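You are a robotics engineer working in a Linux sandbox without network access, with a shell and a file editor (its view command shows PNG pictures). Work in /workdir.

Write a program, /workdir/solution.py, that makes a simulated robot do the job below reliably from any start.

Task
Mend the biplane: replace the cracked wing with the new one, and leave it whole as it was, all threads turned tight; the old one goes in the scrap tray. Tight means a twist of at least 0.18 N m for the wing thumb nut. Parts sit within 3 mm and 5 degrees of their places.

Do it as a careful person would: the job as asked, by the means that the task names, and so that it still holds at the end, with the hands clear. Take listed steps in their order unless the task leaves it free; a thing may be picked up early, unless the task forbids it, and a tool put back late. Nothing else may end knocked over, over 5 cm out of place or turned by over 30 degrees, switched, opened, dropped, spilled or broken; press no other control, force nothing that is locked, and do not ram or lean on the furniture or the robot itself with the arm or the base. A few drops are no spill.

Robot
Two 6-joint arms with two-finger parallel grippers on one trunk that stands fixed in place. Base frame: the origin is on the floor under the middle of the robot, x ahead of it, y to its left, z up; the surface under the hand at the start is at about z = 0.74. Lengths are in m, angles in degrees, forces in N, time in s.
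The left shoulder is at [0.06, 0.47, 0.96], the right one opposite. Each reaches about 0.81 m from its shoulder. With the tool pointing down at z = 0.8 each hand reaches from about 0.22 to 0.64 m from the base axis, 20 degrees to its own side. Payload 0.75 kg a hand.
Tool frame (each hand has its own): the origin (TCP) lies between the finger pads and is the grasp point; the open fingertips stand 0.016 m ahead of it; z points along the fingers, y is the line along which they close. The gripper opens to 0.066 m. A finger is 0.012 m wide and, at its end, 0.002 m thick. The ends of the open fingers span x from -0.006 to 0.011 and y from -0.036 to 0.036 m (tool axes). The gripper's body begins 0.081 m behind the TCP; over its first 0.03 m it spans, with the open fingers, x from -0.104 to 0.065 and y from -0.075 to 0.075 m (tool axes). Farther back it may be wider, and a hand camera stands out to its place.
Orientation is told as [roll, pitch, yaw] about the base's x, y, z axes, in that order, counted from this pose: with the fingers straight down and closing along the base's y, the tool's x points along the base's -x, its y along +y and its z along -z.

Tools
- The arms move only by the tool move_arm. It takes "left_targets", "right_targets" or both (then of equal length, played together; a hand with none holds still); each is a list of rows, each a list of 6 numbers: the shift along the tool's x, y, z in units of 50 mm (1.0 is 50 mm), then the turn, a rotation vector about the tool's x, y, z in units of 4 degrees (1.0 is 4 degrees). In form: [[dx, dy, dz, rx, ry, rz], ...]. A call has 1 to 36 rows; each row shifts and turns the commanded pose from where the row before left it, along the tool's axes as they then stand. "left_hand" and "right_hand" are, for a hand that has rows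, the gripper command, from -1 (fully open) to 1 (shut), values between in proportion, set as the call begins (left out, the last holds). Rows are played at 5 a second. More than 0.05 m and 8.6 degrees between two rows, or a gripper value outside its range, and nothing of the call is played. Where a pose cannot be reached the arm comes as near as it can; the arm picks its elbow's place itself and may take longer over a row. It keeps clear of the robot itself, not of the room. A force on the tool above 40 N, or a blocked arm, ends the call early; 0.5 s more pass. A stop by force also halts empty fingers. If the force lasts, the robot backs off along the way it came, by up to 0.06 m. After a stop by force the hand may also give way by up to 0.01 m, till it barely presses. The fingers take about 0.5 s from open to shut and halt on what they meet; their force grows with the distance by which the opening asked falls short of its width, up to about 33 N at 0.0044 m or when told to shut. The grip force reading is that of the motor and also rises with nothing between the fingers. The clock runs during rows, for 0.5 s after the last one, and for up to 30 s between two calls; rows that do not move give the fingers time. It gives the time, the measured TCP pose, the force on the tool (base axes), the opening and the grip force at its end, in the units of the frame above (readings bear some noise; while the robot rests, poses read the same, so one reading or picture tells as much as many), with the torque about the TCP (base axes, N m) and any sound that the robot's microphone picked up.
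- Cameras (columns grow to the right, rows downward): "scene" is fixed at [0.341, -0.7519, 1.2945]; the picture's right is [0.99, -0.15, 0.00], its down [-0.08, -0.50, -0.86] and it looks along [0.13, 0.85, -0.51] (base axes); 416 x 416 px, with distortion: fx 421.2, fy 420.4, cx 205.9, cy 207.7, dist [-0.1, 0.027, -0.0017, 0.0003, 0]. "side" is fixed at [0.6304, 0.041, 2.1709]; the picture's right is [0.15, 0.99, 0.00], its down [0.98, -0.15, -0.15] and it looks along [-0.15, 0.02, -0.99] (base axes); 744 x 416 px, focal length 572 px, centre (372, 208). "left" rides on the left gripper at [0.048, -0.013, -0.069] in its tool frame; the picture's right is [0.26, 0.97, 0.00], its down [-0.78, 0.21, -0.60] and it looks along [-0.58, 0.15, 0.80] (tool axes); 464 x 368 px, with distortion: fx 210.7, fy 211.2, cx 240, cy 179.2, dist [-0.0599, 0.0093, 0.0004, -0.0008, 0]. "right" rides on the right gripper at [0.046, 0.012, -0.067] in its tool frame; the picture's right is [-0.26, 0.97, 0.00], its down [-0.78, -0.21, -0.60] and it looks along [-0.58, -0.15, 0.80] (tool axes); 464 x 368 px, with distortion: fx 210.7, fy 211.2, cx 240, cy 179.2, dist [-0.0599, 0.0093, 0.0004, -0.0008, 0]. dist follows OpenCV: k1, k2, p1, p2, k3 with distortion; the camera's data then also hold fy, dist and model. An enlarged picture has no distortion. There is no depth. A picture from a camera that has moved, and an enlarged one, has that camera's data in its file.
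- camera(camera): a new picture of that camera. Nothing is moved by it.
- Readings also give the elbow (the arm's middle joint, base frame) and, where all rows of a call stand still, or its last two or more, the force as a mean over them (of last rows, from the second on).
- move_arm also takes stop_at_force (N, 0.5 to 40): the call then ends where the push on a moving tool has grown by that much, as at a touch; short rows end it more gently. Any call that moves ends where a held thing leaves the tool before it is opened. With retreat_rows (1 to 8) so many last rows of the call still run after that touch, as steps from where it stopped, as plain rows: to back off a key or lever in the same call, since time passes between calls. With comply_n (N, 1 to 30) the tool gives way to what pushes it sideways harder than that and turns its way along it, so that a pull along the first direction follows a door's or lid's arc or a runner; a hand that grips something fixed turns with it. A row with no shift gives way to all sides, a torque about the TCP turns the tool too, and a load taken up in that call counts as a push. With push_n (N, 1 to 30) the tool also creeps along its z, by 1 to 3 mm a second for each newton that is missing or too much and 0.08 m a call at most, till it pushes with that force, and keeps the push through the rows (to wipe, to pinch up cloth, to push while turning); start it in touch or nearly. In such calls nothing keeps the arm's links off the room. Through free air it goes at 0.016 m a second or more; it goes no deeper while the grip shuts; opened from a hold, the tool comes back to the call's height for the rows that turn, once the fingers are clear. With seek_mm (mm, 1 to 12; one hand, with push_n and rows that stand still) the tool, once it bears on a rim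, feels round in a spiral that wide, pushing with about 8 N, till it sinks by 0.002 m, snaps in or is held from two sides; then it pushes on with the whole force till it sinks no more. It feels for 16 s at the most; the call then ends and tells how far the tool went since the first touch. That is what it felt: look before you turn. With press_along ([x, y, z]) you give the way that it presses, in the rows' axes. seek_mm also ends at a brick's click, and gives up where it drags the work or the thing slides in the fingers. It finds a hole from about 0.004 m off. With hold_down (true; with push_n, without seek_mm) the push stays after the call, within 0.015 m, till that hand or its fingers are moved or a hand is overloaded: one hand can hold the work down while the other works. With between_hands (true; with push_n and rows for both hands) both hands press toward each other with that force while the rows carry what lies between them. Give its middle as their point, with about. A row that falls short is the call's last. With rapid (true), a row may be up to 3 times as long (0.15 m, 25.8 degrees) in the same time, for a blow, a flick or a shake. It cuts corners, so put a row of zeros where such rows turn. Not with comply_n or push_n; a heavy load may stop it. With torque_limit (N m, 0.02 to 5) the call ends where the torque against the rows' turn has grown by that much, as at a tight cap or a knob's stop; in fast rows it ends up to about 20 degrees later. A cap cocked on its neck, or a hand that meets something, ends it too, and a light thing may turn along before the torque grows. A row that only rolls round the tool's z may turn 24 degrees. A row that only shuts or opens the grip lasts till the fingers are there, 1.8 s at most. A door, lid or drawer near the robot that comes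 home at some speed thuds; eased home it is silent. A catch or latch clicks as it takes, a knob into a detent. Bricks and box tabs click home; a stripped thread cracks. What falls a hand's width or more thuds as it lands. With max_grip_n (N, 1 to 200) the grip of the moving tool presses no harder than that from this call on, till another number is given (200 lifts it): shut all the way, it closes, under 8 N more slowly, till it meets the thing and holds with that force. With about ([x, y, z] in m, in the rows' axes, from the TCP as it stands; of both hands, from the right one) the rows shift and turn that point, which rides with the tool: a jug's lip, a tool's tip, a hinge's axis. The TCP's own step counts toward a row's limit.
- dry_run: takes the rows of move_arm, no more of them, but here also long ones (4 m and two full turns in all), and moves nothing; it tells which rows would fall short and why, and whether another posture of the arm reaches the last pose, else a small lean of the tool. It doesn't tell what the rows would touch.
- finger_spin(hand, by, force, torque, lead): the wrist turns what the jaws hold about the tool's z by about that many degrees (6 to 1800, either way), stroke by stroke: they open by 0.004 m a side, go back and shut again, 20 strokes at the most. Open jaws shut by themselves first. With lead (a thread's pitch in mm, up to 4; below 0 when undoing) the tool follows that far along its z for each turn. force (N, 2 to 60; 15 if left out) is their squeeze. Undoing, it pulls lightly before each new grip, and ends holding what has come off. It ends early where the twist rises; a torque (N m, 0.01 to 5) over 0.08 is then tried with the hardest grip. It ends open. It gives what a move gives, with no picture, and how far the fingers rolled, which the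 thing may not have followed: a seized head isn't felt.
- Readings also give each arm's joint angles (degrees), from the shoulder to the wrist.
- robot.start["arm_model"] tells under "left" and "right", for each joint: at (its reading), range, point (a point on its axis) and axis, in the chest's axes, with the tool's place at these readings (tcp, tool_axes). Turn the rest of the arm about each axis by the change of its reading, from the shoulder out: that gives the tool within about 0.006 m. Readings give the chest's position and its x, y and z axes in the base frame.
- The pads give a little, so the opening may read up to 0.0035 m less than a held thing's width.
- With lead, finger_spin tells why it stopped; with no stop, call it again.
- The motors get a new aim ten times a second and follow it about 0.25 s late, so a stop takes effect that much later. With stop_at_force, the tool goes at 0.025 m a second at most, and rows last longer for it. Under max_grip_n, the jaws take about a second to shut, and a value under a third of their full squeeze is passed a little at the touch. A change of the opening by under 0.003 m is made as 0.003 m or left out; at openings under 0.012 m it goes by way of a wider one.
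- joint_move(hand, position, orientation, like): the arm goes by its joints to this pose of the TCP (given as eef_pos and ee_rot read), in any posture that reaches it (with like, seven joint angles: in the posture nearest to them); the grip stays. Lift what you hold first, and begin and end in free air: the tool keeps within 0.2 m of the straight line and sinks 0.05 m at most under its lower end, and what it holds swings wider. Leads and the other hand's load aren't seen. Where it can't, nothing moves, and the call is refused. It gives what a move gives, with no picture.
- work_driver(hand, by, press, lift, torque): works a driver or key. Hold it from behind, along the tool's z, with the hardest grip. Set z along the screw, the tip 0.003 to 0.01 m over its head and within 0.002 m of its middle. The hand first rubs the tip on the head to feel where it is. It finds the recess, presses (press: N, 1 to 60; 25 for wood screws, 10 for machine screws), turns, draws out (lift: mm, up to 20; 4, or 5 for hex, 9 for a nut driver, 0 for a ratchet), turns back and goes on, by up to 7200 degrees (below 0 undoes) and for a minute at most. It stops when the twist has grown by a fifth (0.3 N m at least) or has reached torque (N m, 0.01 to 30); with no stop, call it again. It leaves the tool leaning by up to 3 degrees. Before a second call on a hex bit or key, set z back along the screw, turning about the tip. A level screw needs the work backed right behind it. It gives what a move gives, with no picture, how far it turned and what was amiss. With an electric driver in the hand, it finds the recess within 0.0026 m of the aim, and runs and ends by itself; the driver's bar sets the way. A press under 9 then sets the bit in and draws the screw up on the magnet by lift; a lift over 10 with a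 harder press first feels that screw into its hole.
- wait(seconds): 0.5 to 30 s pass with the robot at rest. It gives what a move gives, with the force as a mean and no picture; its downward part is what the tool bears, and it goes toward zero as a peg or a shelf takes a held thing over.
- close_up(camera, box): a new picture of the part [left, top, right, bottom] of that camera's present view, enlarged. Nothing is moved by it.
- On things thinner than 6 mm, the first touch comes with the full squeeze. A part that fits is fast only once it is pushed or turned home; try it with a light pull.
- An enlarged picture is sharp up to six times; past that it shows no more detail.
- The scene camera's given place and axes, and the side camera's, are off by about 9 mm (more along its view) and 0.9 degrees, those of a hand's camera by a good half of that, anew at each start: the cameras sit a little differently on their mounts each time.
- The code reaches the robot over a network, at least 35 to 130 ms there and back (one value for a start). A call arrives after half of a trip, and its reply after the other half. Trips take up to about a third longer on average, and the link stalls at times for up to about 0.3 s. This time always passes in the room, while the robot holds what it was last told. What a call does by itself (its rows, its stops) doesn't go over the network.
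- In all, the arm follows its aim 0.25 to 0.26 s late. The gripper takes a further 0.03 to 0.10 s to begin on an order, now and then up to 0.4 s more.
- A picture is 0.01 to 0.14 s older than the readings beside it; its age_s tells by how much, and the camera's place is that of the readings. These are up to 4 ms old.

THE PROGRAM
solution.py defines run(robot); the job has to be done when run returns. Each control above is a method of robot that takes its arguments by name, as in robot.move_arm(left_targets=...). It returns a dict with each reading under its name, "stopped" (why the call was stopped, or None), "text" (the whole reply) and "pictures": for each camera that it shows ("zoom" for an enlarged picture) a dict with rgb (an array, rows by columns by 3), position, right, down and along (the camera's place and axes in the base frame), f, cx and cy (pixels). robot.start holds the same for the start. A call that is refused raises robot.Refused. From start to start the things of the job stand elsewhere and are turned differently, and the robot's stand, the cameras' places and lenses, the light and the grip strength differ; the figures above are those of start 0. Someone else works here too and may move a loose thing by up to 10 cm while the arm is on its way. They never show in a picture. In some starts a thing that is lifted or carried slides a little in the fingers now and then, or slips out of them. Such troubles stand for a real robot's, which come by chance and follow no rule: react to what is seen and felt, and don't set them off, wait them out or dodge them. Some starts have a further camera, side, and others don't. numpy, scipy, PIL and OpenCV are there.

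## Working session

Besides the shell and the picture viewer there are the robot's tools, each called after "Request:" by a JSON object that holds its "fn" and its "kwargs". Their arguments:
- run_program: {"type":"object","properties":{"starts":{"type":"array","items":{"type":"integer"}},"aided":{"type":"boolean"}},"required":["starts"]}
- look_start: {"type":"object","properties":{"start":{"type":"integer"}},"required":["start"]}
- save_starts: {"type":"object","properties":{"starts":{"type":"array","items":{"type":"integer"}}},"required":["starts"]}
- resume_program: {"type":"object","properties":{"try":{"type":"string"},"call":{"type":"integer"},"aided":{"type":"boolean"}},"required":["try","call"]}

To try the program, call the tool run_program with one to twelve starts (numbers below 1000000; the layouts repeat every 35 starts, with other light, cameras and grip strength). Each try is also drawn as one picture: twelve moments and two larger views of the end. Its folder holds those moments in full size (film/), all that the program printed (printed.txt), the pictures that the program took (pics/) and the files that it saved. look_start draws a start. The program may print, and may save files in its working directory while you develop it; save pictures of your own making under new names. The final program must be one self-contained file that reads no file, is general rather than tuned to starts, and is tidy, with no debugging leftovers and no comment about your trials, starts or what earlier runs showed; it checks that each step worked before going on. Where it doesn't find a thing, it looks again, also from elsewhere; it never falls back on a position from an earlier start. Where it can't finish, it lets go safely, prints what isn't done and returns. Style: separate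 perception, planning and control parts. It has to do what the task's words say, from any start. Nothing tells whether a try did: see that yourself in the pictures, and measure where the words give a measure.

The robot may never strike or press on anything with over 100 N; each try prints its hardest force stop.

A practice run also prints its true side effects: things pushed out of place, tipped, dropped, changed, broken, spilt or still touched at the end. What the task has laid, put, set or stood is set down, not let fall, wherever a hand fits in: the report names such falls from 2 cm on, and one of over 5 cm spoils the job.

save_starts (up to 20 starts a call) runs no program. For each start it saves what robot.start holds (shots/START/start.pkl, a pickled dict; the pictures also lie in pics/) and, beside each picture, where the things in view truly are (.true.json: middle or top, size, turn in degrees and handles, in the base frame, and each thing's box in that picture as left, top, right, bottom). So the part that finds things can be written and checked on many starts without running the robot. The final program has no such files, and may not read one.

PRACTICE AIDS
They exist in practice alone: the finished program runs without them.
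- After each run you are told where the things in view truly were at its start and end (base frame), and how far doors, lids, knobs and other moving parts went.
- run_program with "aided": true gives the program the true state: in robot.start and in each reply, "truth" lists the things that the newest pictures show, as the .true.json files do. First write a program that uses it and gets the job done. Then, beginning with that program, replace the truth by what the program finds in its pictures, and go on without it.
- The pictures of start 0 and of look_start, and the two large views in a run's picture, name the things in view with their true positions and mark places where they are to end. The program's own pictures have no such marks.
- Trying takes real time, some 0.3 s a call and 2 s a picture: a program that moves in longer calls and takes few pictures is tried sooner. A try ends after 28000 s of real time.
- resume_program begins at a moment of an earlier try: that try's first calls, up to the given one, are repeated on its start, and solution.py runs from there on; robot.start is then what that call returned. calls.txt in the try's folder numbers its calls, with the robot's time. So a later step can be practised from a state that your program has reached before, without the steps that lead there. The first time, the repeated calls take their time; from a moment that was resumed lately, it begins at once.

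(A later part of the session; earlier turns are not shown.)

```bash
cd /workdir; cat src/f_eyes.py src/g_fallen.py
```

```text
# =============================================================================
# Perception: finding the things in snapshots
# =============================================================================

FREE_SPREAD = [0.02] * 3 + [0.08] * 3
HELD_SPREAD = [0.004, 0.002, 0.004, 0.015, 0.03, 0.1]
SLID_SPREAD = [0.01, 0.003, 0.01, 0.1, 0.1, 0.1]


class Eyes:
    """Keeps the map in step with what the hands' cameras show."""

    def __init__(self, kit, world):
        self.kit, self.world = kit, world

    def screen(self, shot, but=()):
        """Mark what the hand and the known things hide in a snapshot."""
        others = [apply(self.world.seen_in(shot, thing), solid)
                  for thing in self.world.known if thing not in but for solid in thing.shape.solids]
        shot.view.screen_off(shot.own_solids() + others)

    def fit_near(self, shot, shape, guess, radius):
        """The fit of a shape that lies within `radius` of a guess."""
        if radius > 5 * MM:
            step = max(radius / 8, 2 * MM)
            guess = search_edges(shot.view, shape, guess, grid(radius, step, (-2 * step, 0, 2 * step)), np.arange(-8, 9, 2), step)
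        guess = search_edges(shot.view, shape, guess, grid(3 * MM, MM), shape.fine_yaws(), 1.5 * MM)
        return fit_edges(shot.view, shape, guess, FREE_SPREAD, reaches=(6, 4, 2.5, 2, 2))

    def take_in(self, shot, thing, fit):
        if thing.shape.symmetry < 90:
            self.world.loosen(thing, 0.0, thing.shape.symmetry)
        if self.world.update(shot, thing, fit, most_surprise=25):
            return True
        self.world.loosen(thing.carrier or thing, 0.02, 10.0)
        self.world.loosen(thing, 0.0, 2.0)
        return self.world.update(shot, thing, fit, most_surprise=60)

    def sight(self, shot, thing):
        """Measure a thing that is about where the map has it; tells whether it was there, and lies as it did."""
        self.screen(shot, but=[thing])
        guess = self.world.seen_in(shot, thing)
        if len(shown_edges(shot.view, thing.shape, guess)) < 30:
            return False
        for radius in (0.0, 0.016):
            fit = self.fit_near(shot, thing.shape, guess, radius)
            if fit.good:
                return self.take_in(shot, thing, fit)
        trace("no sight", thing.name, fit.matched, round(fit.share, 2))  #DEV
        return False

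    def rise_of(self, shot, thing):
        """How far a thing is above its level; None if too little of it shows."""
        self.screen(shot, but=[thing])
        fit = self.fit_near(shot, thing.shape, self.world.seen_in(shot, thing), 0.0)
        trace("rise of", thing.name, fit.matched, ((shot.camera() @ fit.placed)[2, 3] - thing.level) * 1000)  #DEV
        return (shot.camera() @ fit.placed)[2, 3] - thing.level if fit.matched >= 30 else None

    def top_wing(self):
        wings = [wing for wing in self.kit.wings if wing.carrier]
        return wings[-1] if wings else None

    def sight_plane(self, shot):
        nut = self.kit.nut
        free_nut = nut if nut.carrier and nut is not shot.load else None
        return any([self.sight(shot, thing) for thing in (self.top_wing(), self.kit.plane, free_nut) if thing])

    def sight_any(self, shot, thing):
        """Measure a thing; a mounted part goes by the plane."""
        if thing is self.kit.plane or thing.carrier:
            return self.sight_plane(shot)
        return self.sight(shot, thing)

    def sight_load(self, shot):
        """Measure how the held part sits in the fingers; tells whether that could be seen."""
        hand, view = shot.hand, shot.view
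        shape, prior = hand.load.shape, inverse(hand.mount) @ hand.load_pose
        view.screen_off(shot.fingers)
        slides = np.array([(x, 0, z) for x in np.arange(-10, 10.5, 1.25) for z in np.arange(-12, 6.5, 1.5)]) * MM
        trials = [(np.zeros((1, 3)), 0, 0, HELD_SPREAD)] + [(slides, pitch, 0, HELD_SPREAD) for pitch in (0, 4, -4, 8, -8, 14, -14)]
        trials += [(slides, pitch, roll, SLID_SPREAD) for pitch in (0, 12, -12) for roll in (10, -10)]
        for shifts, pitch, roll, spread in trials:
            tipped = prior @ turn("x", roll) @ turn("y", pitch)
            guess = search_edges(view, shape, tipped, shifts, shape.fine_yaws(), 1.5 * MM)
            fit = fit_edges(view, shape, guess, spread, tipped, reaches=(6, 4, 2.5, 2, 2))
            if fit.good:
                trace("load", hand.load.name, fit.matched, round(fit.share, 2), to_vector(inverse(prior) @ fit.placed) * S6)  #DEV
                hand.load_pose = shot.load_pose = hand.mount @ fit.placed
                return True
        trace("no load sight", hand.load.name, fit.matched, round(fit.share, 2))  #DEV
        return False

    def group(self, thing):
        """The loose thing that this is or is mounted on, all that moves with it, and what marks it from afar."""
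        root = thing.carrier or thing
        if root is self.kit.plane:
            return root, [root] + self.kit.mounted(), self.top_wing() or root
        return root, [root], root

    def guesses(self, shots, thing):
        """The places of a level thing that its colour suggests, the likeliest first."""
        _, group, mark = self.group(thing)
        found = []
        for shot in shots:
            self.screen(shot, but=group)
            found += find_patches(shot.chart(mark.level + mark.shape.patch_height), mark.shape)
        return [flat(x, y, mark.level, yaw) for _, x, y, yaw in sorted(found, reverse=True)]

    def best_fit(self, shot, shape, place, radius):
        """The fit of a shape near a pose, either way round."""
        flips = (0, 180) if shape.symmetry == 360 else (0,)
        starts = [inverse(shot.camera()) @ place @ turn("z", flip) for flip in flips]
        return max((self.fit_near(shot, shape, start, radius) for start in starts), key=lambda fit: fit.share)

    def is_another(self, place, mark):
        """Whether something of the same colour is known to be at this very place."""
        others = [thing for thing in self.world.known if thing is not mark and thing.shape.paint == mark.shape.paint]
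        return any(norm(self.world.place(thing)[:3, 3] - place[:3, 3]) < 6 * MM for thing in others if thing is not self.kit.plane)

    def locate(self, shot, thing):
        """Find a level thing anywhere in a snapshot and enter it in the map; tells whether it was found."""
        root, group, mark = self.group(thing)
        before, was_known = self.world.place(root), root in self.world.known
        for guess in self.guesses([shot], thing):
            self.screen(shot, but=group)
            fit = self.best_fit(shot, mark.shape, guess, 0.016)
            place = shot.camera() @ fit.placed
            trace("guess", mark.name, guess[:3, 3] * 1000, fit.matched, round(fit.share, 2))  #DEV
            if not fit.good or self.is_another(place, mark):
                continue
            if mark is not root:
                place = self.facing(shot, fit.placed) @ inverse(self.world.offset(mark))
            self.world.put(root, place, 0.1, 30.0)
            fit.placed = fit.placed @ turn("z", nearest_turn(self.world.seen_in(shot, mark), fit.placed, mark.shape.symmetry))
            if self.world.update(shot, mark, fit, most_surprise=60):
                return True
            self.world.put(root, before)
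            if not was_known:
                self.world.forget(root)
        return False

    def on_stud(self, place):
        """Whether a part with this pose has the stud through its hole."""
        return norm(place[:2, 3] - self.world.place(self.kit.plane)[:2, 3]) < 6 * MM

    def enter_if_level(self, shots, part, guess):
        """Enter a part near a guess if it lies level and the right way up, loose or on the stud; tells whether it does."""
        if guess[2, 2] < 0.9:
            return False
        places = []
        for shot in shots:
            self.screen(shot)
            fit = self.best_fit(shot, part.shape, flat(*guess[:3, 3], yaw_of(guess)), 6 * MM)
            places += [shot.camera() @ fit.placed] * bool(fit.good)
        if not places:
            return False
        place = places[0] @ turn("z", nearest_turn(self.world.place(part), places[0], part.shape.symmetry))
        on_stud, plane = self.on_stud(place), self.world.place(self.kit.plane)
        levels = [floor + part.height for floor in part.floors if floor < TRAY_RIM]
        levels = [part.seat] + [part.gate] * (part is self.kit.nut) if on_stud else levels
        height, tilt = np.median([(other[2, 3], tilt_of(other)) for other in places], 0)
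        level = min(levels, key=lambda z: abs(z - height))
        trace("level?", part.name, len(places), place[:3, 3] * 1000, round(height * 1000, 1), round(tilt, 1), "on stud", on_stud)  #DEV
        if tilt > (4.0 if part in self.kit.wings else 10.0) or abs(level - height) > (3.5 * MM if on_stud else 5 * MM):
            return False
        part.level, part.carrier = level, self.kit.plane if on_stud else None
        if on_stud:
            self.world.put(part, turn("z", yaw_of(inverse(plane) @ place)), 0.3 * MM, 5.0)
        else:
            self.world.put(part, place, 0.005, 5.0)
        return True

    def facing(self, shot, wing):
        """The pose of a mounted wing, turned so that its y points to the plane's tail."""
        plane, drop = self.kit.plane, shift(z=self.kit.plane.level - self.top_wing().level)
        shot.view.screen_off(shot.own_solids() + [apply(wing, solid) for solid in self.top_wing().shape.solids])
        options = [wing @ turn("z", flip) for flip in (0, 180)]
        fits = [self.fit_near(shot, plane.shape, option @ drop, 0.0) for option in options]
        trace("facing", [(f.matched, round(f.share, 2)) for f in fits])  #DEV
        return shot.camera() @ options[int(np.argmax([fit.matched * (fit.share + 0.1) for fit in fits]))]

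    def table_heights(self, shots):
        for shot in shots:
            self.screen(shot)
        return chart_heights([shot.chart(TABLE) for shot in shots])


def nearest_turn(wanted, actual, symmetry):
    """The multiple of `symmetry` by which to turn a pose about its z so that it comes nearest to another."""
    twist = yaw_of(inverse(actual) @ wanted)
    return twist - wrap(twist, symmetry)


# =============================================================================
# Perception: a part that may lie any way up, by its paint in several snapshots
# =============================================================================

RESTING = Rotation.create_group("O").as_matrix()
HALO, REST_BONUS = 1.4, 0.08


def paint_evidence(shot, part, world):
    """For each pixel: 1 for the part's paint that no known thing accounts for, -1 for no such paint, 0 if in doubt."""
    view, labels = shot.view, classify(shot.view, darkest=0.25)
    hue, saturation, light = tones(view)
    is_brass = isinstance(part.shape, Nut)
    glaring = (part.shape.paint == "yellow") & (hue > 0.38) & (saturation > -0.12) & (light > 1.1)
    shaded = is_brass & (saturation > 0.25) & (hue > -0.03) & (light > 0.48)
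    painted = glaring | (labels == PAINTS[part.shape.paint])
    solids = {thing: [apply(world.seen_in(shot, thing), solid) for solid in thing.shape.solids] for thing in world.known}
    alike = view.covered_by([solids[thing][0] for thing in solids if thing.shape.paint == part.shape.paint])
    evidence = np.where(painted, ~alike, np.where(shaded, 0.45, -1.0) * ~view.covered_by(sum(solids.values(), [])))
    if is_brass and (alike & painted).sum() > 200:
        brassy = saturation - hue > np.median((saturation - hue)[alike & painted]) + 0.06
        evidence[alike & painted] = np.where(morph(brassy & painted, cv2.MORPH_OPEN, 3), 1.0, -0.3)[alike & painted]
    paper = morph(morph(labels == PALE, cv2.MORPH_OPEN, 3), cv2.MORPH_CLOSE, 0.15 * view.focal[0])
    evidence[paper & painted | view.covered_by(shot.own_solids())] = 0.0
    return np.pad(cv2.GaussianBlur(evidence.astype(np.float32), (0, 0), 0.7)[1:-1, 1:-1], 1)


class Traces:
    """The traces of a part in some snapshots, and the search for the pose that they bear out."""

    def __init__(self, part, world, shots=()):
        self.part, self.world, self.skin, self.views = part, world, part.shape.skin, []
        self.random, self.corners = np.random.default_rng(0), np.vstack(part.shape.solids)
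        self.rests = np.array([Rotation.align_vectors([(0, 0, 1)], [up])[0].as_matrix() for up in part.shape.rests])
        paint = self.skin[self.skin[:, 6] > 0]
        self.middle = np.average(paint[:, :3], 0, paint[:, 6])
        spread = np.var(paint[:, :3], 0)
        self.radii = np.sqrt(spread.sum() - spread)
        for shot in shots:
            self.add(shot)

    def add(self, shot, weight=1.0):
        self.views.append((shot.view, shot.camera(), paint_evidence(shot, self.part, self.world), weight))

    def sample(self, poses, views, skin, scale=1.0):
        """For each pose and each sample of the skin in each view: the area that it takes up, and the evidence there."""
        areas, values = [], []
        for view, camera, evidence, weight in views:
            placed = (inverse(camera) @ poses).astype(np.float32)
            turned = placed[:, :3, :3].swapaxes(1, 2)
            points = (self.middle + scale * (skin[:, :3] - self.middle)).astype(np.float32) @ turned + placed[:, None, :3, 3]
            facing = np.maximum(-((skin[:, 3:6].astype(np.float32) @ turned) * points).sum(-1), 0.0)
            areas.append(weight * scale ** 2 * skin[:, 6] * facing / np.linalg.norm(points, axis=-1))
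            values.append(evidence[view.indices(view.project(points))])
        return np.hstack(areas), np.hstack(values)

    def scores(self, poses, views, stride=1):
        """The paint that each pose covers, less the bare ground that it covers and the paint just round it."""
        paint = self.skin[self.skin[:, 6] > 0][::stride]
        areas, values = self.sample(poses, views, self.skin[::stride])
        halo_areas, halo_values = self.sample(poses, views, paint[::2], HALO)
        beyond = 2 * (halo_areas * np.maximum(halo_values, 0)).sum(1) - (np.maximum(areas, 0) * np.maximum(values, 0)).sum(1)
        gaps = self.gaps(poses)
        oddness = np.clip((abs(gaps) - 3 * MM) / 0.02, 0.0, np.where(gaps > 0, 0.04, np.inf))
        return stride * ((areas * values).sum(1) - 0.7 * beyond - abs(areas).sum(1) * oddness)

    def gaps(self, poses):
        """How far the part is above the table at each pose."""
        return (poses[:, 2, :3] @ self.corners.T).min(1) + poses[:, 2, 3] - TABLE

    def on_floor(self, place):
        """The pose, set exactly on the table if it is about there."""
        gap = self.gaps(place[None])[0]
        return shift(z=-gap) @ place if gap < 3 * MM else place

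    def at_rest(self, poses):
        """Whether the part is tilted as on a level surface at each pose."""
        return (poses[:, 2, :3] @ self.rests[:, 2].T).max(1) > 1 - 1e-9

    def votes(self, poses):
        """The scores of poses when each view may shift them a little, as the views' errors differ."""
        return sum(self.climb(poses, [view], [0.8 * MM] * 4, budget=24 * len(poses))[1] for view in self.views)

    def match(self, place):
        """How much of the part's outline is borne out at a pose, from 0 to 1."""
        areas, values = self.sample(place[None], self.views, self.skin[self.skin[:, 6] > 0])
        return self.votes(place[None])[0] / ((areas * (0.3 + 0.7 * abs(values))).sum() + 1e-9)

    def seeds(self, count):
        """Poses, level or not, that put some point of the part on some patch of its paint."""
        points = []
        for view, camera, evidence, _ in self.views:
            _, patches, sizes, _ = cv2.connectedComponentsWithStats(morph(evidence > 0.5, cv2.MORPH_OPEN, 2).astype(np.uint8))
            rays = view.rays()[patches > 0] @ camera[:3, :3].T
            if len(rays):
                chances = sizes[patches[patches > 0], cv2.CC_STAT_AREA] ** -0.5
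                rays = self.random.choice(rays, count // len(self.views), p=chances / chances.sum())
                drops = camera[2, 3] - TABLE - 0.14 * self.random.random(len(rays)) ** 2
                points += list((camera[:3, 3] - rays * (drops / np.minimum(rays[:, 2], -0.05))[:, None])[rays[:, 2] < -0.35])
        count = len(points)
        yaws = Rotation.from_rotvec(np.outer(self.random.uniform(-np.pi, np.pi, count), (0, 0, 1)))
        slants = Rotation.from_rotvec(self.random.normal(size=(count, 3)) * self.random.choice([0.0, 0.3], (count, 1)))
        poses = np.tile(np.eye(4), (count, 1, 1))
        poses[:, :3, :3] = (slants * yaws).as_matrix() @ self.random.choice(RESTING, count)
        anchors = (self.middle + self.random.choice(self.skin[:, :3], count)) / 2
        poses[:, :3, 3] = np.array(points) - np.einsum("nij,nj->ni", poses[:, :3, :3], anchors)
        return poses

    def climb(self, poses, views, steps, stride=1, budget=300, keep_rest=True):
        """Better the poses by chance steps of these sizes; gives each one's last pose and score."""
        poses, scores = poses.copy(), self.scores(poses, views, stride)
        tries = max(budget // len(poses), 4)
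        ups, level = poses[:, 2, :3].repeat(tries, 0), self.at_rest(poses).repeat(tries) & keep_rest
        for step in steps:
            moves = self.random.normal(size=(len(poses) * tries, 6)) * step * (self.random.random((len(poses) * tries, 6)) < 0.6)
            motions = np.tile(np.eye(4), (len(moves), 1, 1))
            turns = np.where(level[:, None], ups * moves[:, 5:] / (abs(ups) @ self.radii)[:, None], moves[:, 3:] / self.radii)
            motions[:, :3, :3] = Rotation.from_rotvec(turns).as_matrix()
            motions[:, :3, 3] = moves[:, :3] + self.middle - motions[:, :3, :3] @ self.middle
            trials = (poses.repeat(tries, 0) @ motions).reshape(len(poses), tries, 4, 4)
            results = self.scores(trials.reshape(-1, 4, 4), views, stride).reshape(len(poses), tries)
            better = results.max(1) > scores
            poses[better], scores[better] = trials[better, results.argmax(1)[better]], results.max(1)[better]
        return poses, scores

    def guesses(self):
        """The likeliest poses of the part, each at another place."""
        if not any((evidence > 0.5).sum() > 20 for _, _, evidence, _ in self.views):
            return []
        poses = self.seeds(8000)
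        scores, size = self.scores(poses, self.views, 5), self.radii.max()
        for count, steps in ((150, [0.3 * size] * 5), (40, [0.15 * size] * 6), (12, np.geomspace(0.1 * size, MM, 10))):
            poses, scores = self.climb(poses[np.argsort(-scores)[:count]], self.views, steps, 3, keep_rest=False)
        found = []
        for place in poses[np.argsort(-scores)]:
            if all(norm(apply(place, self.middle) - apply(other, self.middle)) > 0.05 for other in found):
                found.append(place)
        return found

    def turned(self, place, rotations):
        return np.array([place @ shift(*self.middle) @ pose(rotation) @ shift(*-self.middle) for rotation in rotations])

    def polish(self, place):
        """The best pose close to this one."""
        poses, scores = self.climb(np.array([place] * 3), self.views, np.geomspace(2 * MM, 0.3 * MM, 10), budget=120)
        return poses[np.argmax(scores)]

    def laid_down(self, place, rest):
        """The best pose near a guess at which the part rests this way up: on the table, or at the guess's height."""
        poses = np.array([turn("z", yaw) @ pose(rest) @ shift(*-self.middle) for yaw in np.arange(0, 360, 10).repeat(2)])
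        poses[:, :3, 3] += apply(place, self.middle)
        poses[::2, 2, 3] -= self.gaps(poses[::2])
        size = self.radii.max()
        poses, scores = self.climb(poses, self.views, [0.15 * size] * 3, 3)
        poses, scores = self.climb(poses[np.argsort(-scores)[:6]], self.views, np.geomspace(0.15 * size, MM, 8), 2, 150)
        return self.polish(poses[np.argmax(scores)])

    def edge_share(self, place):
        """The share of the part's edges that show where this pose has them, give or take each view's error."""
        shares = []
        for view, camera, _, _ in self.views:
            view.screens = []
            guess = search_edges(view, self.part.shape, inverse(camera) @ place, grid(4 * MM, MM), self.part.shape.fine_yaws(), MM)
            shares.append(fit_edges(view, self.part.shape, guess, FREE_SPREAD, reaches=(6, 4, 2.5, 2, 2)).share)
        return np.mean(shares)

    def refine(self, place):
        """The best pose near a guess, whichever way up."""
        steps = np.geomspace(0.2 * self.radii.max(), MM, 10)
        poses, scores = self.climb(self.turned(place, RESTING), self.views, steps, 3, keep_rest=False)
        leaning = [self.polish(option) for option in self.turned(self.polish(poses[np.argmax(scores)]), [np.eye(3), TOOL_DOWN])]
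        poses = np.array([self.laid_down(leaning[0], rest) for rest in self.rests] + leaning)
        votes = self.votes(poses)
        votes = votes / abs(votes).max() + REST_BONUS * self.at_rest(poses)
        if isinstance(self.part.shape, Nut):
            faces = np.array([self.edge_share(option) for option in poses[:2]])
            votes[:2] = votes[:2].max() + faces - faces.max()
            trace("faces", np.array(faces))  #DEV
        trace("refine", self.part.name, votes, self.gaps(poses) * 1000)  #DEV
        best = self.on_floor(poses[np.argmax(votes)])
        return self.turned(best, [TOOL_DOWN])[0] if self.part.shape.reversible and best[2, 2] < -1e-6 else best
```

```bash
cd /workdir; cat src/l_scout.py src/m_work.py
```

```text
# =============================================================================
# Control: looking round
# =============================================================================

LOOKOUT = TABLE + 0.33


class Scout:
    """Takes the hands' cameras to where they show what is looked for."""

    def __init__(self, hands, eyes):
        self.hands, self.eyes, self.world = hands, eyes, eyes.world

    def nearer_hand(self, place):
        return min(self.hands, key=lambda hand: hand.radius(place[:3, 3]))

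    def lookout(self, hand, ahead, inward, lean):
        x, y, _ = hand.arm.shoulder
        return down(x + ahead, y - hand.sign * inward, LOOKOUT, 0.0, lean)

    def rest(self, hand):
        goal = self.lookout(hand, 0.24, 0.0, 0.0)
        if norm(hand.miss(goal)[:3]) > 0.03:
            hand.travel(goal, LOOKOUT)

    def clear_for(self, hand):
        for other in self.hands:
            if other is not hand:
                self.rest(other)

    def tour(self, hand):
        """Snapshots of the hand's half of the table."""
        self.clear_for(hand)
        shots = []
        for view in ((0.22, 0.37, 8), (0.25, 0.37, -22), (0.25, 0.0, -22), (0.22, 0.0, 8)):
            hand.travel(self.lookout(hand, *view), LOOKOUT)
            shots.append(Snapshot(hand))
        return shots

    def look_over(self, hand, place, roll=0.0):
        """A snapshot of a place from above; a hand that holds something looks past it."""
        self.clear_for(hand)
        x, y, z = place[:3, 3]
        height = LOOKOUT if hand.load else np.clip(z + 0.2, TRANSIT + 0.02, LOOKOUT)
        over = down(x, y, height, bearing(hand.outward(place[:3, 3])) + roll)
        hand.travel(over @ hand.aside(0.2 if hand.load else 0.0), height)
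        return Snapshot(hand)

    def search(self, thing, shots):
        """Look closely at each place where the snapshots suggest the thing; tells whether it was found."""
        tried = []
        for guess in self.eyes.guesses(shots, thing):
            if len(tried) < 4 and all(norm(guess[:2, 3] - place[:2, 3]) > 0.06 for place in tried):
                tried.append(guess)
                looker = self.nearer_hand(guess)
                if any(self.eyes.locate(self.look_over(looker, guess, roll), thing) for roll in (0.0, 50.0 * looker.sign)):
                    return True
        return False

    def find(self, thing, last_place, hand):
        """Find the plane or the tray anew: round its last place first, then all over the table."""
        if any(self.eyes.locate(self.look_over(hand, last_place, roll), thing) for roll in (0.0, 70.0, -70.0)):
            return
        if not any(self.search(thing, self.tour(looker)) for looker in sorted(self.hands, key=lambda other: other is not hand)):
            raise Setback(f"the {thing.name} is nowhere to be seen")

    def confirm(self, hand, thing):
        """Measure a thing from above."""
        place = self.world.place(thing)
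        if not any(self.eyes.sight_any(self.look_over(hand, place, roll), thing) for roll in (0.0, -40.0 * hand.sign)):
            raise Lost(thing, place)

    def glance(self, hand, thing):
        """Measure what the hand holds, and a thing if enough of it shows; gives the snapshot if it did."""
        shot = Snapshot(hand)
        if hand.load:
            self.eyes.sight_load(shot)
        return shot if self.eyes.sight_any(shot, thing) else None

    def check(self, hand, thing):
        """Measure a thing that has to show from where the hand is."""
        shot = self.glance(hand, thing)
        if not shot:
            raise Lost(thing, self.world.place(thing))
        return shot


# =============================================================================
# Control: handling the parts
# =============================================================================

JAM_PIVOT, MOST_PIVOT, STAGE = 3.0, 8.0, 0.02
SIDESTEPS = [turn("z", yaw) @ shift(x=size * MM) @ turn("z", -yaw)
             for size, yaws in ((0.0, (0, 0)), (0.9, (0, 180, 90, 270)), (1.7, (45, 225, 135, 315))) for yaw in yaws]
TWISTS = [turn("z", yaw) for yaw in (0.0, 0.7, -0.7, 1.5, -1.5, 2.5, -2.5)]


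class Handler:
    """Picks parts up, sets them down, and threads them on the stud."""

    def __init__(self, kit, scout, room):
        self.kit, self.scout, self.room = kit, scout, room
        self.eyes, self.world = scout.eyes, scout.world
        self.taken_from, self.misses = {}, {}

    def seats(self, part):
        """The poses that a part may have on the stud."""
        plane, wing = self.world.place(self.kit.plane), self.eyes.top_wing()
        guide = self.world.place(wing) if wing and part is self.kit.upper_wing else plane
        seat = flat(plane[0, 3], plane[1, 3], part.seat, yaw_of(guide) + 180 * (guide[:3, 0] @ plane[:3, 0] < 0))
        keeps_its_way = part in (self.kit.cabin, self.kit.upper_wing)
        return [seat] if keeps_its_way else [seat @ turn("z", yaw) for yaw in turns_of(part.shape)]

    def approach(self, hand, part, hold):
        """Bring the open hand down to a part, measuring on the way; the function `hold` gives the grasp."""
        self.scout.clear_for(hand)
        over = self.world.place(part) @ hold()
        hand.travel(at_height(over, min(TRANSIT, over[2, 3] + 0.12)), TRANSIT)
        self.scout.check(hand, part)
        hand.travel(shift(z=0.025) @ self.world.place(part) @ hold(), TRANSIT)
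        self.scout.check(hand, part)
        goal = self.world.place(part) @ hold()
        hand.ease(goal, step=0.01)
        hand.servo(lambda: goal, MM, twist=1.5, tries=6)

    def pick(self, hand, part, seats=()):
        hold = self.room.choose_grasp(hand, part, seats)
        self.approach(hand, part, lambda: hold)
        place = self.world.place(part)
        hand.grip(part, place)
        hand.load_pose = shift(y=-hand.load_pose[1, 3]) @ hand.load_pose
        self.taken_from[part] = None if part.carrier else place
        carrier, part.carrier = part.carrier, None
        self.world.forget(part)
        if carrier:
            self.draw_off(hand)
        self.lift(hand, TRANSIT if carrier else hand.pose()[2, 3] + 0.02)
        self.eyes.sight_load(Snapshot(hand))

    def turns_in_fingers(self, hand):
        """Measure the held part; tells whether something has tipped it since it was last measured."""
        before = hand.load_pose
        self.eyes.sight_load(Snapshot(hand))
        return tilt_of(inverse(before) @ hand.load_pose) > JAM_PIVOT

    def draw_off(self, hand):
        """Take the held part off the stud by stages; where it jams, go back before the plane comes along."""
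        part, start = hand.load, hand.pose()
        self.world.loosen(self.kit.plane, 0.003, 3.0)
        for _ in range(4):
            for rise in np.arange(0.0, STUD_TIP + part.bore + 6 * MM - self.height_of_load(hand), STAGE):
                hand.ease(hand.within_reach(shift(z=rise + STAGE) @ start), step=0.008)
                if self.turns_in_fingers(hand):
                    break
            else:
                return
            trace("JAM", part.name, rise)  #DEV
            hand.ease(shift(z=rise) @ start)
            self.eyes.sight_load(Snapshot(hand))
            self.world.loosen(self.kit.plane, 0.005, 8.0)
            held = hand.pose() @ hand.load_pose
            start = hand.within_reach(flat(*held[:3, 3], yaw_of(held)) @ inverse(hand.load_pose))
            hand.ease(start)
        hand.let_go()
        raise Dropped(part, held, "jams on the stud")

    def lift(self, hand, height):
        hand.ease(hand.within_reach(at_height(hand.pose(), height)), step=0.008)

    def put(self, hand, place, floor, within=None):
        """Set the held part down with its top at this pose, on a floor of this height, maybe `within` a thing."""
        part = hand.load
        if within:
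            relative = inverse(self.world.place(within)) @ place
            hand.travel(shift(z=0.06) @ place @ inverse(hand.load_pose), TRANSIT)
            self.eyes.sight(Snapshot(hand), within)
            place = self.world.place(within) @ relative
        hand.travel(shift(z=0.02) @ place @ inverse(hand.load_pose), TRANSIT)
        self.eyes.sight_load(Snapshot(hand))
        goal = place @ inverse(hand.load_pose)
        goal = shift(z=max(floor - apply(goal, FINGERTIPS)[:, 2].min(), 0.0)) @ goal
        hand.ease(shift(z=-MM) @ goal)
        laid = hand.pose() @ hand.load_pose
        hand.let_go(part.width + 0.014)
        part.level = floor + part.height
        self.world.put(part, laid, 0.003, 3.0)
        hand.move(hand.within_reach(shift(z=0.04) @ hand.pose()))
        hand.set_grip(OPEN)

    def park(self, hand):
        """Set the held part down where it came from, or on a free spot."""
        part, origin = hand.load, self.taken_from.pop(hand.load, None)
        if origin is None:
            self.room.reserve(hand, part, self.world.place(self.kit.plane)[:3, 3])
        spot = self.room.spots[part] if origin is None else origin
        spots = [spot @ turn("z", yaw) for yaw in turns_of(part.shape)]
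        best = self.room.best_tool(hand, [spot @ inverse(hand.load_pose) for spot in spots], but=[part])
        self.put(hand, spots[best], spot[2, 3] - part.height)
        self.room.spots.pop(part, None)
        self.scout.check(hand, part)

    def unload(self, hand):
        """Empty the hand, and take it up clear of the work."""
        if hand.load and not hand.load.carrier:
            if hand.pose()[2, 3] < TRANSIT - 0.01:
                self.lift(hand, TRANSIT)
            self.park(hand)
        elif hand.load or hand.reading("width") < OPEN - 3 * MM:
            hand.press(hand.joints(), 0.0)
            hand.let_go()
        hand.rise(TRANSIT)

    def height_of_load(self, hand):
        return (hand.pose() @ hand.load_pose)[2, 3]

    def line_up(self, hand, which, level, offset):
        """Bring the held part to where a dip takes its top to this level over the stud; tells whether it got there."""
        part = hand.load
        for count in range(5):
            self.scout.glance(hand, self.kit.plane)
            contact = at_height(self.seats(part)[which], level) @ offset @ inverse(hand.load_pose)
            mouth = apply(hand.load_pose, (0, 0, -part.bore))
            miss = apply(hand.before_dip(contact), mouth) - apply(hand.pose(), mouth)
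            if count == 4 or count and norm(miss[:2]) < 0.65 * MM:
                trace("lined up", count, miss * 1000, np.degrees(hand.miss(contact)[3:]))  #DEV
                return norm(miss[:2]) < 1.5 * MM
            hand.servo(lambda: hand.before_dip(contact), 0.4 * MM, rise=1.5 * MM, twist=0.7, point=mouth)

    def dip_past(self, hand, level):
        """Dip till the top of the held part is well under this level; tells whether it got there."""
        part, before = hand.load, hand.load_pose
        depth = level - self.height_of_load(hand)
        for _ in range(3):
            hand.dip(5.5 * MM - depth)
            self.eyes.sight_load(Snapshot(hand))
            last, depth = depth, level - self.height_of_load(hand)
            trace("dip", part.name, round(depth * 1000, 1), "off", apply(inverse(self.seats(part)[0]) @ hand.pose() @ hand.load_pose, (0, 0, -part.bore))[:2] * 1000, "pivot", round(tilt_of(hand.load_pose), 1), hand.reading("ft_force"))  #DEV
            if depth > 3 * MM or depth < last + 0.7 * MM or tilt_of(inverse(before) @ hand.load_pose) > JAM_PIVOT:
                break
        return depth > 2.2 * MM

    def sink_past(self, hand, which, level, offsets):
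        """Lower the held part past a level at which it may catch, trying these offsets in turn."""
        part, catch = hand.load, (hand.load, level)
        for _ in range(5):
            if tilt_of(hand.load_pose) > MOST_PIVOT and self.taken_from.get(part) is not None and self.misses.get(catch):
                raise Setback(f"the {part.name} has turned in the fingers")
            hand.ease(at_height(self.seats(part)[which], level + HOVER) @ inverse(hand.load_pose))
            if self.line_up(hand, which, level, offsets[self.misses.get(catch, 0) % len(offsets)]):
                probe(hand, part, "hover")  #DEV
                if self.dip_past(hand, level):
                    return
                probe(hand, part, "blocked")  #DEV
                self.misses[catch] = self.misses.get(catch, 0) + 1
                self.world.loosen(self.kit.plane, 0.001, 1.0)
        raise Setback(f"the {part.name} does not go on")

    def thread_on(self, hand):
        """Get the hole of the held part over the stud's tip; tells which of its seats it is to take."""
        part, plane = hand.load, self.kit.plane
        self.scout.clear_for(hand)
        clear = STUD_TIP + part.height + 0.012
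        tools = [at_height(seat, clear) @ inverse(hand.load_pose) for seat in self.seats(part)]
        which = self.room.best_tool(hand, tools, but=self.world.known)
        hand.travel(tools[which] @ hand.aside(0.06), TRANSIT)
        self.scout.check(hand, plane)
        hand.move(at_height(self.seats(part)[which], clear) @ inverse(hand.load_pose))
        self.scout.glance(hand, plane)
        self.sink_past(hand, which, STUD_TIP + part.bore, SIDESTEPS)
        return which

    def settle(self, hand, which):
        """Slide the held part down the stud; tells whether it got to its seat."""
        part = hand.load
        for depth in (2 * MM, 4.5 * MM):
            hand.ease(shift(z=-depth) @ self.seats(part)[which] @ inverse(hand.load_pose), step=0.004)
            self.eyes.sight_load(Snapshot(hand))
            trace("seat", part.name, round((self.height_of_load(hand) - part.seat) * 1000, 1), hand.reading("ft_force"))  #DEV
            if self.height_of_load(hand) < part.seat + 1.5 * MM:
                return True
        return False

    def work_past_gate(self, hand, which):
        """Try the held part at slight turns where it has caught on its way down; tells whether it got to its seat."""
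        part = hand.load
        probe(hand, part, "caught")  #DEV
        if self.height_of_load(hand) < part.gate - 3 * MM:
            return False
        self.world.loosen(self.kit.plane, 0.002, 2.0)
        try:
            self.sink_past(hand, which, part.gate, TWISTS)
        except Dropped:
            raise
        except Setback:
            return False
        return self.settle(hand, which)

    def mount(self, hand):
        """Thread the held part on the stud, and let go of it as far down as it goes."""
        part = hand.load
        which = self.thread_on(hand)
        seated = self.settle(hand, which) or self.work_past_gate(hand, which)
        seat = self.seats(part)[which]
        hand.let_go()
        self.enter_mounted(part, seat)
        hand.move(hand.within_reach(shift(z=0.04) @ hand.pose()))
        if not seated or (self.eyes.rise_of(self.scout.check(hand, part), part) or 0.0) > 4 * MM:
            probe(hand, part, "unseated")  #DEV
            part.carrier = None
            raise Dropped(part, seat, "may not sit on its seat")
        probe(hand, part, "released")  #DEV

    def enter_mounted(self, part, seat):
        relative = inverse(self.world.place(self.kit.plane)) @ seat
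        part.carrier, part.level = self.kit.plane, part.seat
        self.taken_from.pop(part, None)
        self.world.put(part, turn("z", yaw_of(relative)), 0.3 * MM, 2.0)
        self.world.loosen(self.kit.plane, 0.003, 3.0)
```

```bash
cd /workdir; cat tmp/f3.py | head -40; cat tmp/f3_?.txt | cut -c1-210 | head -120
```

```text
import sys,re; sys.path.insert(0,'tmp')
from f1 import *
VERBOSE[0]=False
ATTR={'upper wing':'upper_wing','cabin':'cabin','thumb nut':'nut','cracked wing':'old_wing','new wing':'new_wing'}
cases=[]
for f in sorted(glob.glob('runs/04[0-5]*/out.txt')):
    seen=set();cnt=0
    for l in open(f):
        m=re.match(r'(\d+) GUESS (.*?) centre',l)
        if m and m[1] not in seen:
            seen.add(m[1]);cnt+=1
            if cnt<=6: cases.append((f.split('/')[1],int(m[1]),m[2]))
for run,n,name in cases[int(sys.argv[1])::2]:
  try:
    job,L,Tr=loadck(run,f'g{n}');fresh(job);part=getattr(job.kit,ATTR[name])
    calls=[];k=n
    while len(calls)<3:
        if L[k][1]=='close_up': calls.append(k);k-=1
        elif L[k][1]=='camera': calls.append(k)
        k-=1
    shots=[shot_at(job,L,c) for c in calls[::-1]]
    T=Traces(part,job.world,shots);tr=Tr.get(NAMES.get(name,name),{})
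    for i,g in enumerate(T.guesses()[:2]):
        p=T.refine(g);c=apply(p,(0,0,-part.height/2));err=norm(c-tr['centre'])*1000;tilt=np.degrees(np.arccos(np.clip(p[2,2],-1,1)))
        pv=np.array([T.climb(p[None],[v],[0.8*MM]*4,budget=24)[1][0] for v in T.views])*1e6
        print(run,n,name[:6],i,'OK ' if err<20 else 'BAD',f'err {err:4.0f} tilt {tilt:3.0f}/{tr["tilt"]:3.0f} match {T.match(p):.2f} edges {T.edge_share(p):.2f} votes',np.sort(pv)[::-1].round(),flush=True)
  except Exception as e: print(run,n,'EXC',repr(e))
040_start78 220 thumb  0 OK  err   10 tilt 180/180 match 0.66 edges 0.45 votes [542. 265. 118.]
040_start78 281 upper  0 OK  err   10 tilt 180/180 match 0.88 edges 0.76 votes [8210. 7030. 6353.]
040_start78 329 upper  0 OK  err   10 tilt  77/ 79 match 0.76 edges 0.77 votes [3985. 1716.  102.]
040_start78 329 upper  1 BAD err  506 tilt 176/ 79 match 0.30 edges 0.00 votes [2022.    0.    0.]
041_start78 217 thumb  0 OK  err    9 tilt 180/180 match 1.04 edges 0.67 votes [688. 643. 590.]
041_start78 261 thumb  0 OK  err    8 tilt 180/180 match 1.09 edges 0.72 votes [702. 669. 653.]
041_start78 307 thumb  0 OK  err   11 tilt  90/ 90 match 0.96 edges 0.32 votes [383. 347. 346.]
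042_start78 246 cabin 0 OK  err   10 tilt   0/  0 match 1.12 edges 0.90 votes [1932. 1707. 1390.]
042_start78 296 new wi 0 OK  err   10 tilt   0/  0 match 0.95 edges 0.89 votes [7389. 7101. 5821.]
042_start78 342 thumb  0 BAD err  678 tilt 107/121 match 0.77 edges 0.21 votes [367. 364.  95.]
043_start81 284 upper  0 OK  err    3 tilt   0/  0 match 0.93 edges 0.80 votes [8745. 7488. 5743.]
043_start82 161 cabin 0 OK  err    6 tilt  90/ 90 match 1.00 edges 0.48 votes [2025. 1786. 1633.]
043_start82 179 cabin 0 OK  err    7 tilt  90/ 90 match 0.99 edges 0.47 votes [1993. 1777. 1388.]
043_start82 197 cabin 0 OK  err    5 tilt  90/ 90 match 1.04 edges 0.48 votes [1847. 1733. 1585.]
043_start83 147 thumb  0 OK  err    8 tilt   0/  0 match 1.07 edges 0.83 votes [643. 643. 548.]
043_start85 117 thumb  0 OK  err    6 tilt   0/179 match 0.72 edges 0.29 votes [519. 502. 194.]
043_start85 163 thumb  0 OK  err    6 tilt  90/ 90 match 1.01 edges 0.42 votes [566. 421. 344.]
043_start85 353 cabin 0 OK  err    2 tilt  90/ 90 match 1.01 edges 0.56 votes [1940. 1808. 1777.]
043_start86 286 upper  0 OK  err    4 tilt 180/180 match 0.85 edges 0.85 votes [6907. 5756. 5222.]
043_start86 341 upper  0 OK  err    4 tilt   0/  0 match 0.91 edges 0.92 votes [7085. 7045. 6052.]
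045_start88 145 thumb  0 OK  err    8 tilt   0/  0 match 0.77 edges 0.47 votes [493. 386. 312.]
045_start89 166 upper  0 OK  err    3 tilt  11/  3 match 0.67 edges 0.85 votes [4296. 2729. 1738.]
045_start89 166 upper  1 BAD err   43 tilt 180/  3 match 0.55 edges 0.85 votes [3327. 2095. 1744.]
045_start89 195 upper  0 OK  err    6 tilt   0/  3 match 0.65 edges 0.78 votes [3575. 2751. 1850.]
045_start89 195 upper  1 BAD err   48 tilt 180/  3 match 0.47 edges 0.16 votes [2800. 1727. 1450.]
045_start89 443 upper  0 OK  err    5 tilt   0/  0 match 0.61 edges 0.80 votes [3264. 2404. 2091.]
045_start89 443 upper  1 BAD err   50 tilt 180/  0 match 0.36 edges 0.19 votes [2194. 1807.  746.]
045_start91 124 thumb  0 OK  err    5 tilt   0/  0 match 0.76 edges 0.54 votes [586. 463. 153.]
045_start92 157 cabin 0 OK  err    3 tilt   0/  0 match 1.02 edges 0.57 votes [1448. 1130. 1050.]
045_start93 151 upper  0 OK  err    6 tilt   0/  3 match 0.67 edges 0.87 votes [3098. 3078. 2871.]
045_start93 151 upper  1 BAD err   98 tilt  86/  3 match 0.76 edges 0.07 votes [5509.    0.    0.]
045_start93 197 upper  0 OK  err    1 tilt   0/  3 match 0.53 edges 0.68 votes [2773. 2632. 1667.]
045_start93 197 upper  1 BAD err   89 tilt  68/  3 match 0.94 edges 0.06 votes [5219.    0.    0.]
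045_start93 231 upper  0 OK  err    6 tilt   0/  3 match 0.67 edges 0.91 votes [3324. 2910. 2616.]
045_start93 231 upper  1 BAD err   79 tilt  90/  3 match 0.76 edges 0.09 votes [5217.    0.    0.]
045_start94 253 cracke 0 OK  err   13 tilt   0/  0 match 0.83 edges 0.94 votes [6517. 5747. 5345.]
045_start94 302 cracke 0 OK  err   14 tilt   0/  0 match 0.80 edges 0.74 votes [6767. 5058. 3416.]
045_start94 328 cracke 0 BAD err   26 tilt   0/  0 match 0.68 edges 0.62 votes [7208. 6476. 1949.]
045_start96 138 thumb  0 OK  err    3 tilt   0/  0 match 1.11 edges 0.84 votes [656. 655. 605.]
045_start97 235 cracke 0 OK  err    6 tilt   0/179 match 0.78 edges 0.93 votes [4991. 4430. 3642.]
045_start97 273 cracke 0 OK  err    5 tilt   0/180 match 0.79 edges 0.84 votes [5646. 5584. 5128.]
040_start78 249 upper  0 OK  err    8 tilt 180/180 match 0.85 edges 0.86 votes [7789. 6857. 3618.]
040_start78 305 upper  0 OK  err   11 tilt 180/180 match 0.89 edges 0.76 votes [7463. 6781. 5933.]
040_start78 384 upper  0 BAD err 1294 tilt  77/180 match 0.08 edges 0.04 votes [170.   0. -19.]
040_start78 384 upper  1 BAD err 1643 tilt   0/180 match 0.05 edges 0.09 votes [191.   0.   0.]
041_start78 233 thumb  0 OK  err    8 tilt 180/180 match 1.07 edges 0.72 votes [670. 664. 636.]
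041_start78 275 thumb  0 OK  err    8 tilt 180/180 match 1.08 edges 0.70 votes [682. 664. 646.]
042_start78 216 cabin 0 OK  err   10 tilt  90/ 90 match 0.99 edges 0.49 votes [1807. 1785. 1540.]
042_start78 268 new wi 0 OK  err    7 tilt   0/  0 match 0.87 edges 0.95 votes [6931. 6700. 6682.]
042_start78 316 upper  0 OK  err    6 tilt   8/  3 match 0.93 edges 0.91 votes [6463. 6131. 5625.]
043_start80 209 new wi 0 OK  err    3 tilt   0/  0 match 0.83 edges 0.82 votes [6245. 5788. 4995.]
043_start82 152 cabin 0 OK  err    7 tilt  90/ 90 match 0.95 edges 0.42 votes [1743. 1716. 1356.]
043_start82 170 cabin 0 OK  err    7 tilt  90/ 90 match 0.99 edges 0.48 votes [2011. 1772. 1422.]
043_start82 188 cabin 0 OK  err    5 tilt  90/ 90 match 0.96 edges 0.42 votes [1789. 1710. 1262.]
043_start83 117 thumb  0 OK  err    5 tilt   0/  0 match 0.88 edges 0.54 votes [557. 490.   0.]
043_start84 210 new wi 0 OK  err    7 tilt   0/  0 match 0.86 edges 0.94 votes [6437. 5916. 5780.]
043_start85 134 thumb  0 OK  err    3 tilt 180/179 match 0.90 edges 0.58 votes [596. 553. 510.]
043_start85 196 thumb  0 OK  err    4 tilt   0/  0 match 1.12 edges 0.89 votes [692. 679. 675.]
043_start85 382 cabin 0 OK  err    5 tilt   0/  0 match 1.13 edges 0.92 votes [1928. 1647. 1634.]
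043_start86 315 upper  0 OK  err    2 tilt  80/ 79 match 1.00 edges 0.67 votes [5593. 1941.    0.]
043_start86 315 upper  1 OK  err    1 tilt  77/ 79 match 0.81 edges 0.64 votes [4752. 1666.    0.]
043_start87 310 upper  0 OK  err    4 tilt   0/  0 match 0.96 edges 0.79 votes [7369. 7182. 6062.]
045_start89 153 upper  0 OK  err    5 tilt   0/  3 match 0.70 edges 0.73 votes [4012. 2659. 2166.]
045_start89 153 upper  1 BAD err   70 tilt  48/  3 match 0.44 edges 0.10 votes [4219.  664.  -85.]
045_start89 172 upper  0 OK  err    2 tilt   0/  3 match 0.70 edges 0.87 votes [3789. 3160. 1965.]
045_start89 172 upper  1 BAD err   71 tilt  72/  3 match 0.56 edges 0.09 votes [5312.  121.    0.]
045_start89 430 upper  0 OK  err    5 tilt   0/  0 match 0.70 edges 0.71 votes [3880. 2788. 2184.]
045_start89 430 upper  1 BAD err   68 tilt  46/  0 match 0.43 edges 0.12 votes [4575.  642. -161.]
045_start90 184 cabin 0 OK  err    7 tilt   0/  0 match 0.94 edges 0.62 votes [1191. 1033. 1014.]
045_start91 296 cabin 0 OK  err    3 tilt   0/  0 match 1.00 edges 0.78 votes [1989. 1165.  421.]
045_start93 138 upper  0 OK  err    3 tilt   4/  3 match 0.67 edges 0.56 votes [3181. 2963. 2468.]
045_start93 138 upper  1 BAD err   84 tilt  48/  3 match 0.48 edges 0.08 votes [4291. 1756. -107.]
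045_start93 158 upper  0 OK  err    6 tilt   0/  3 match 0.67 edges 0.82 votes [3323. 3202. 2657.]
045_start93 158 upper  1 BAD err   65 tilt  37/  3 match 0.44 edges 0.10 votes [3076. 2053.  -45.]
045_start93 218 upper  0 OK  err    8 tilt   1/  3 match 0.71 edges 0.66 votes [3657. 3154. 2717.]
045_start93 218 upper  1 BAD err   94 tilt  83/  3 match 0.71 edges 0.08 votes [3352. 3098.    0.]
045_start94 218 cracke 0 OK  err    8 tilt  90/ 90 match 0.91 edges 0.62 votes [3577. 3147.  269.]
045_start94 218 cracke 1 BAD err   57 tilt  19/ 90 match 0.26 edges 0.07 votes [2805.  983. -489.]
045_start94 282 cracke 0 OK  err   11 tilt   0/  0 match 0.85 edges 0.97 votes [6542. 6464. 6143.]
045_start94 318 cracke 0 OK  err   15 tilt   0/  0 match 0.83 edges 0.86 votes [6868. 6304. 6199.]
045_start95 199 cabin 0 OK  err    2 tilt   0/  0 match 0.91 edges 0.55 votes [1178.  998.  953.]
045_start97 204 cracke 0 OK  err    6 tilt   0/179 match 0.77 edges 0.90 votes [6071. 3989. 3920.]
045_start97 244 cracke 0 OK  err    6 tilt   0/179 match 0.74 edges 0.81 votes [5335. 3921. 2242.]
```

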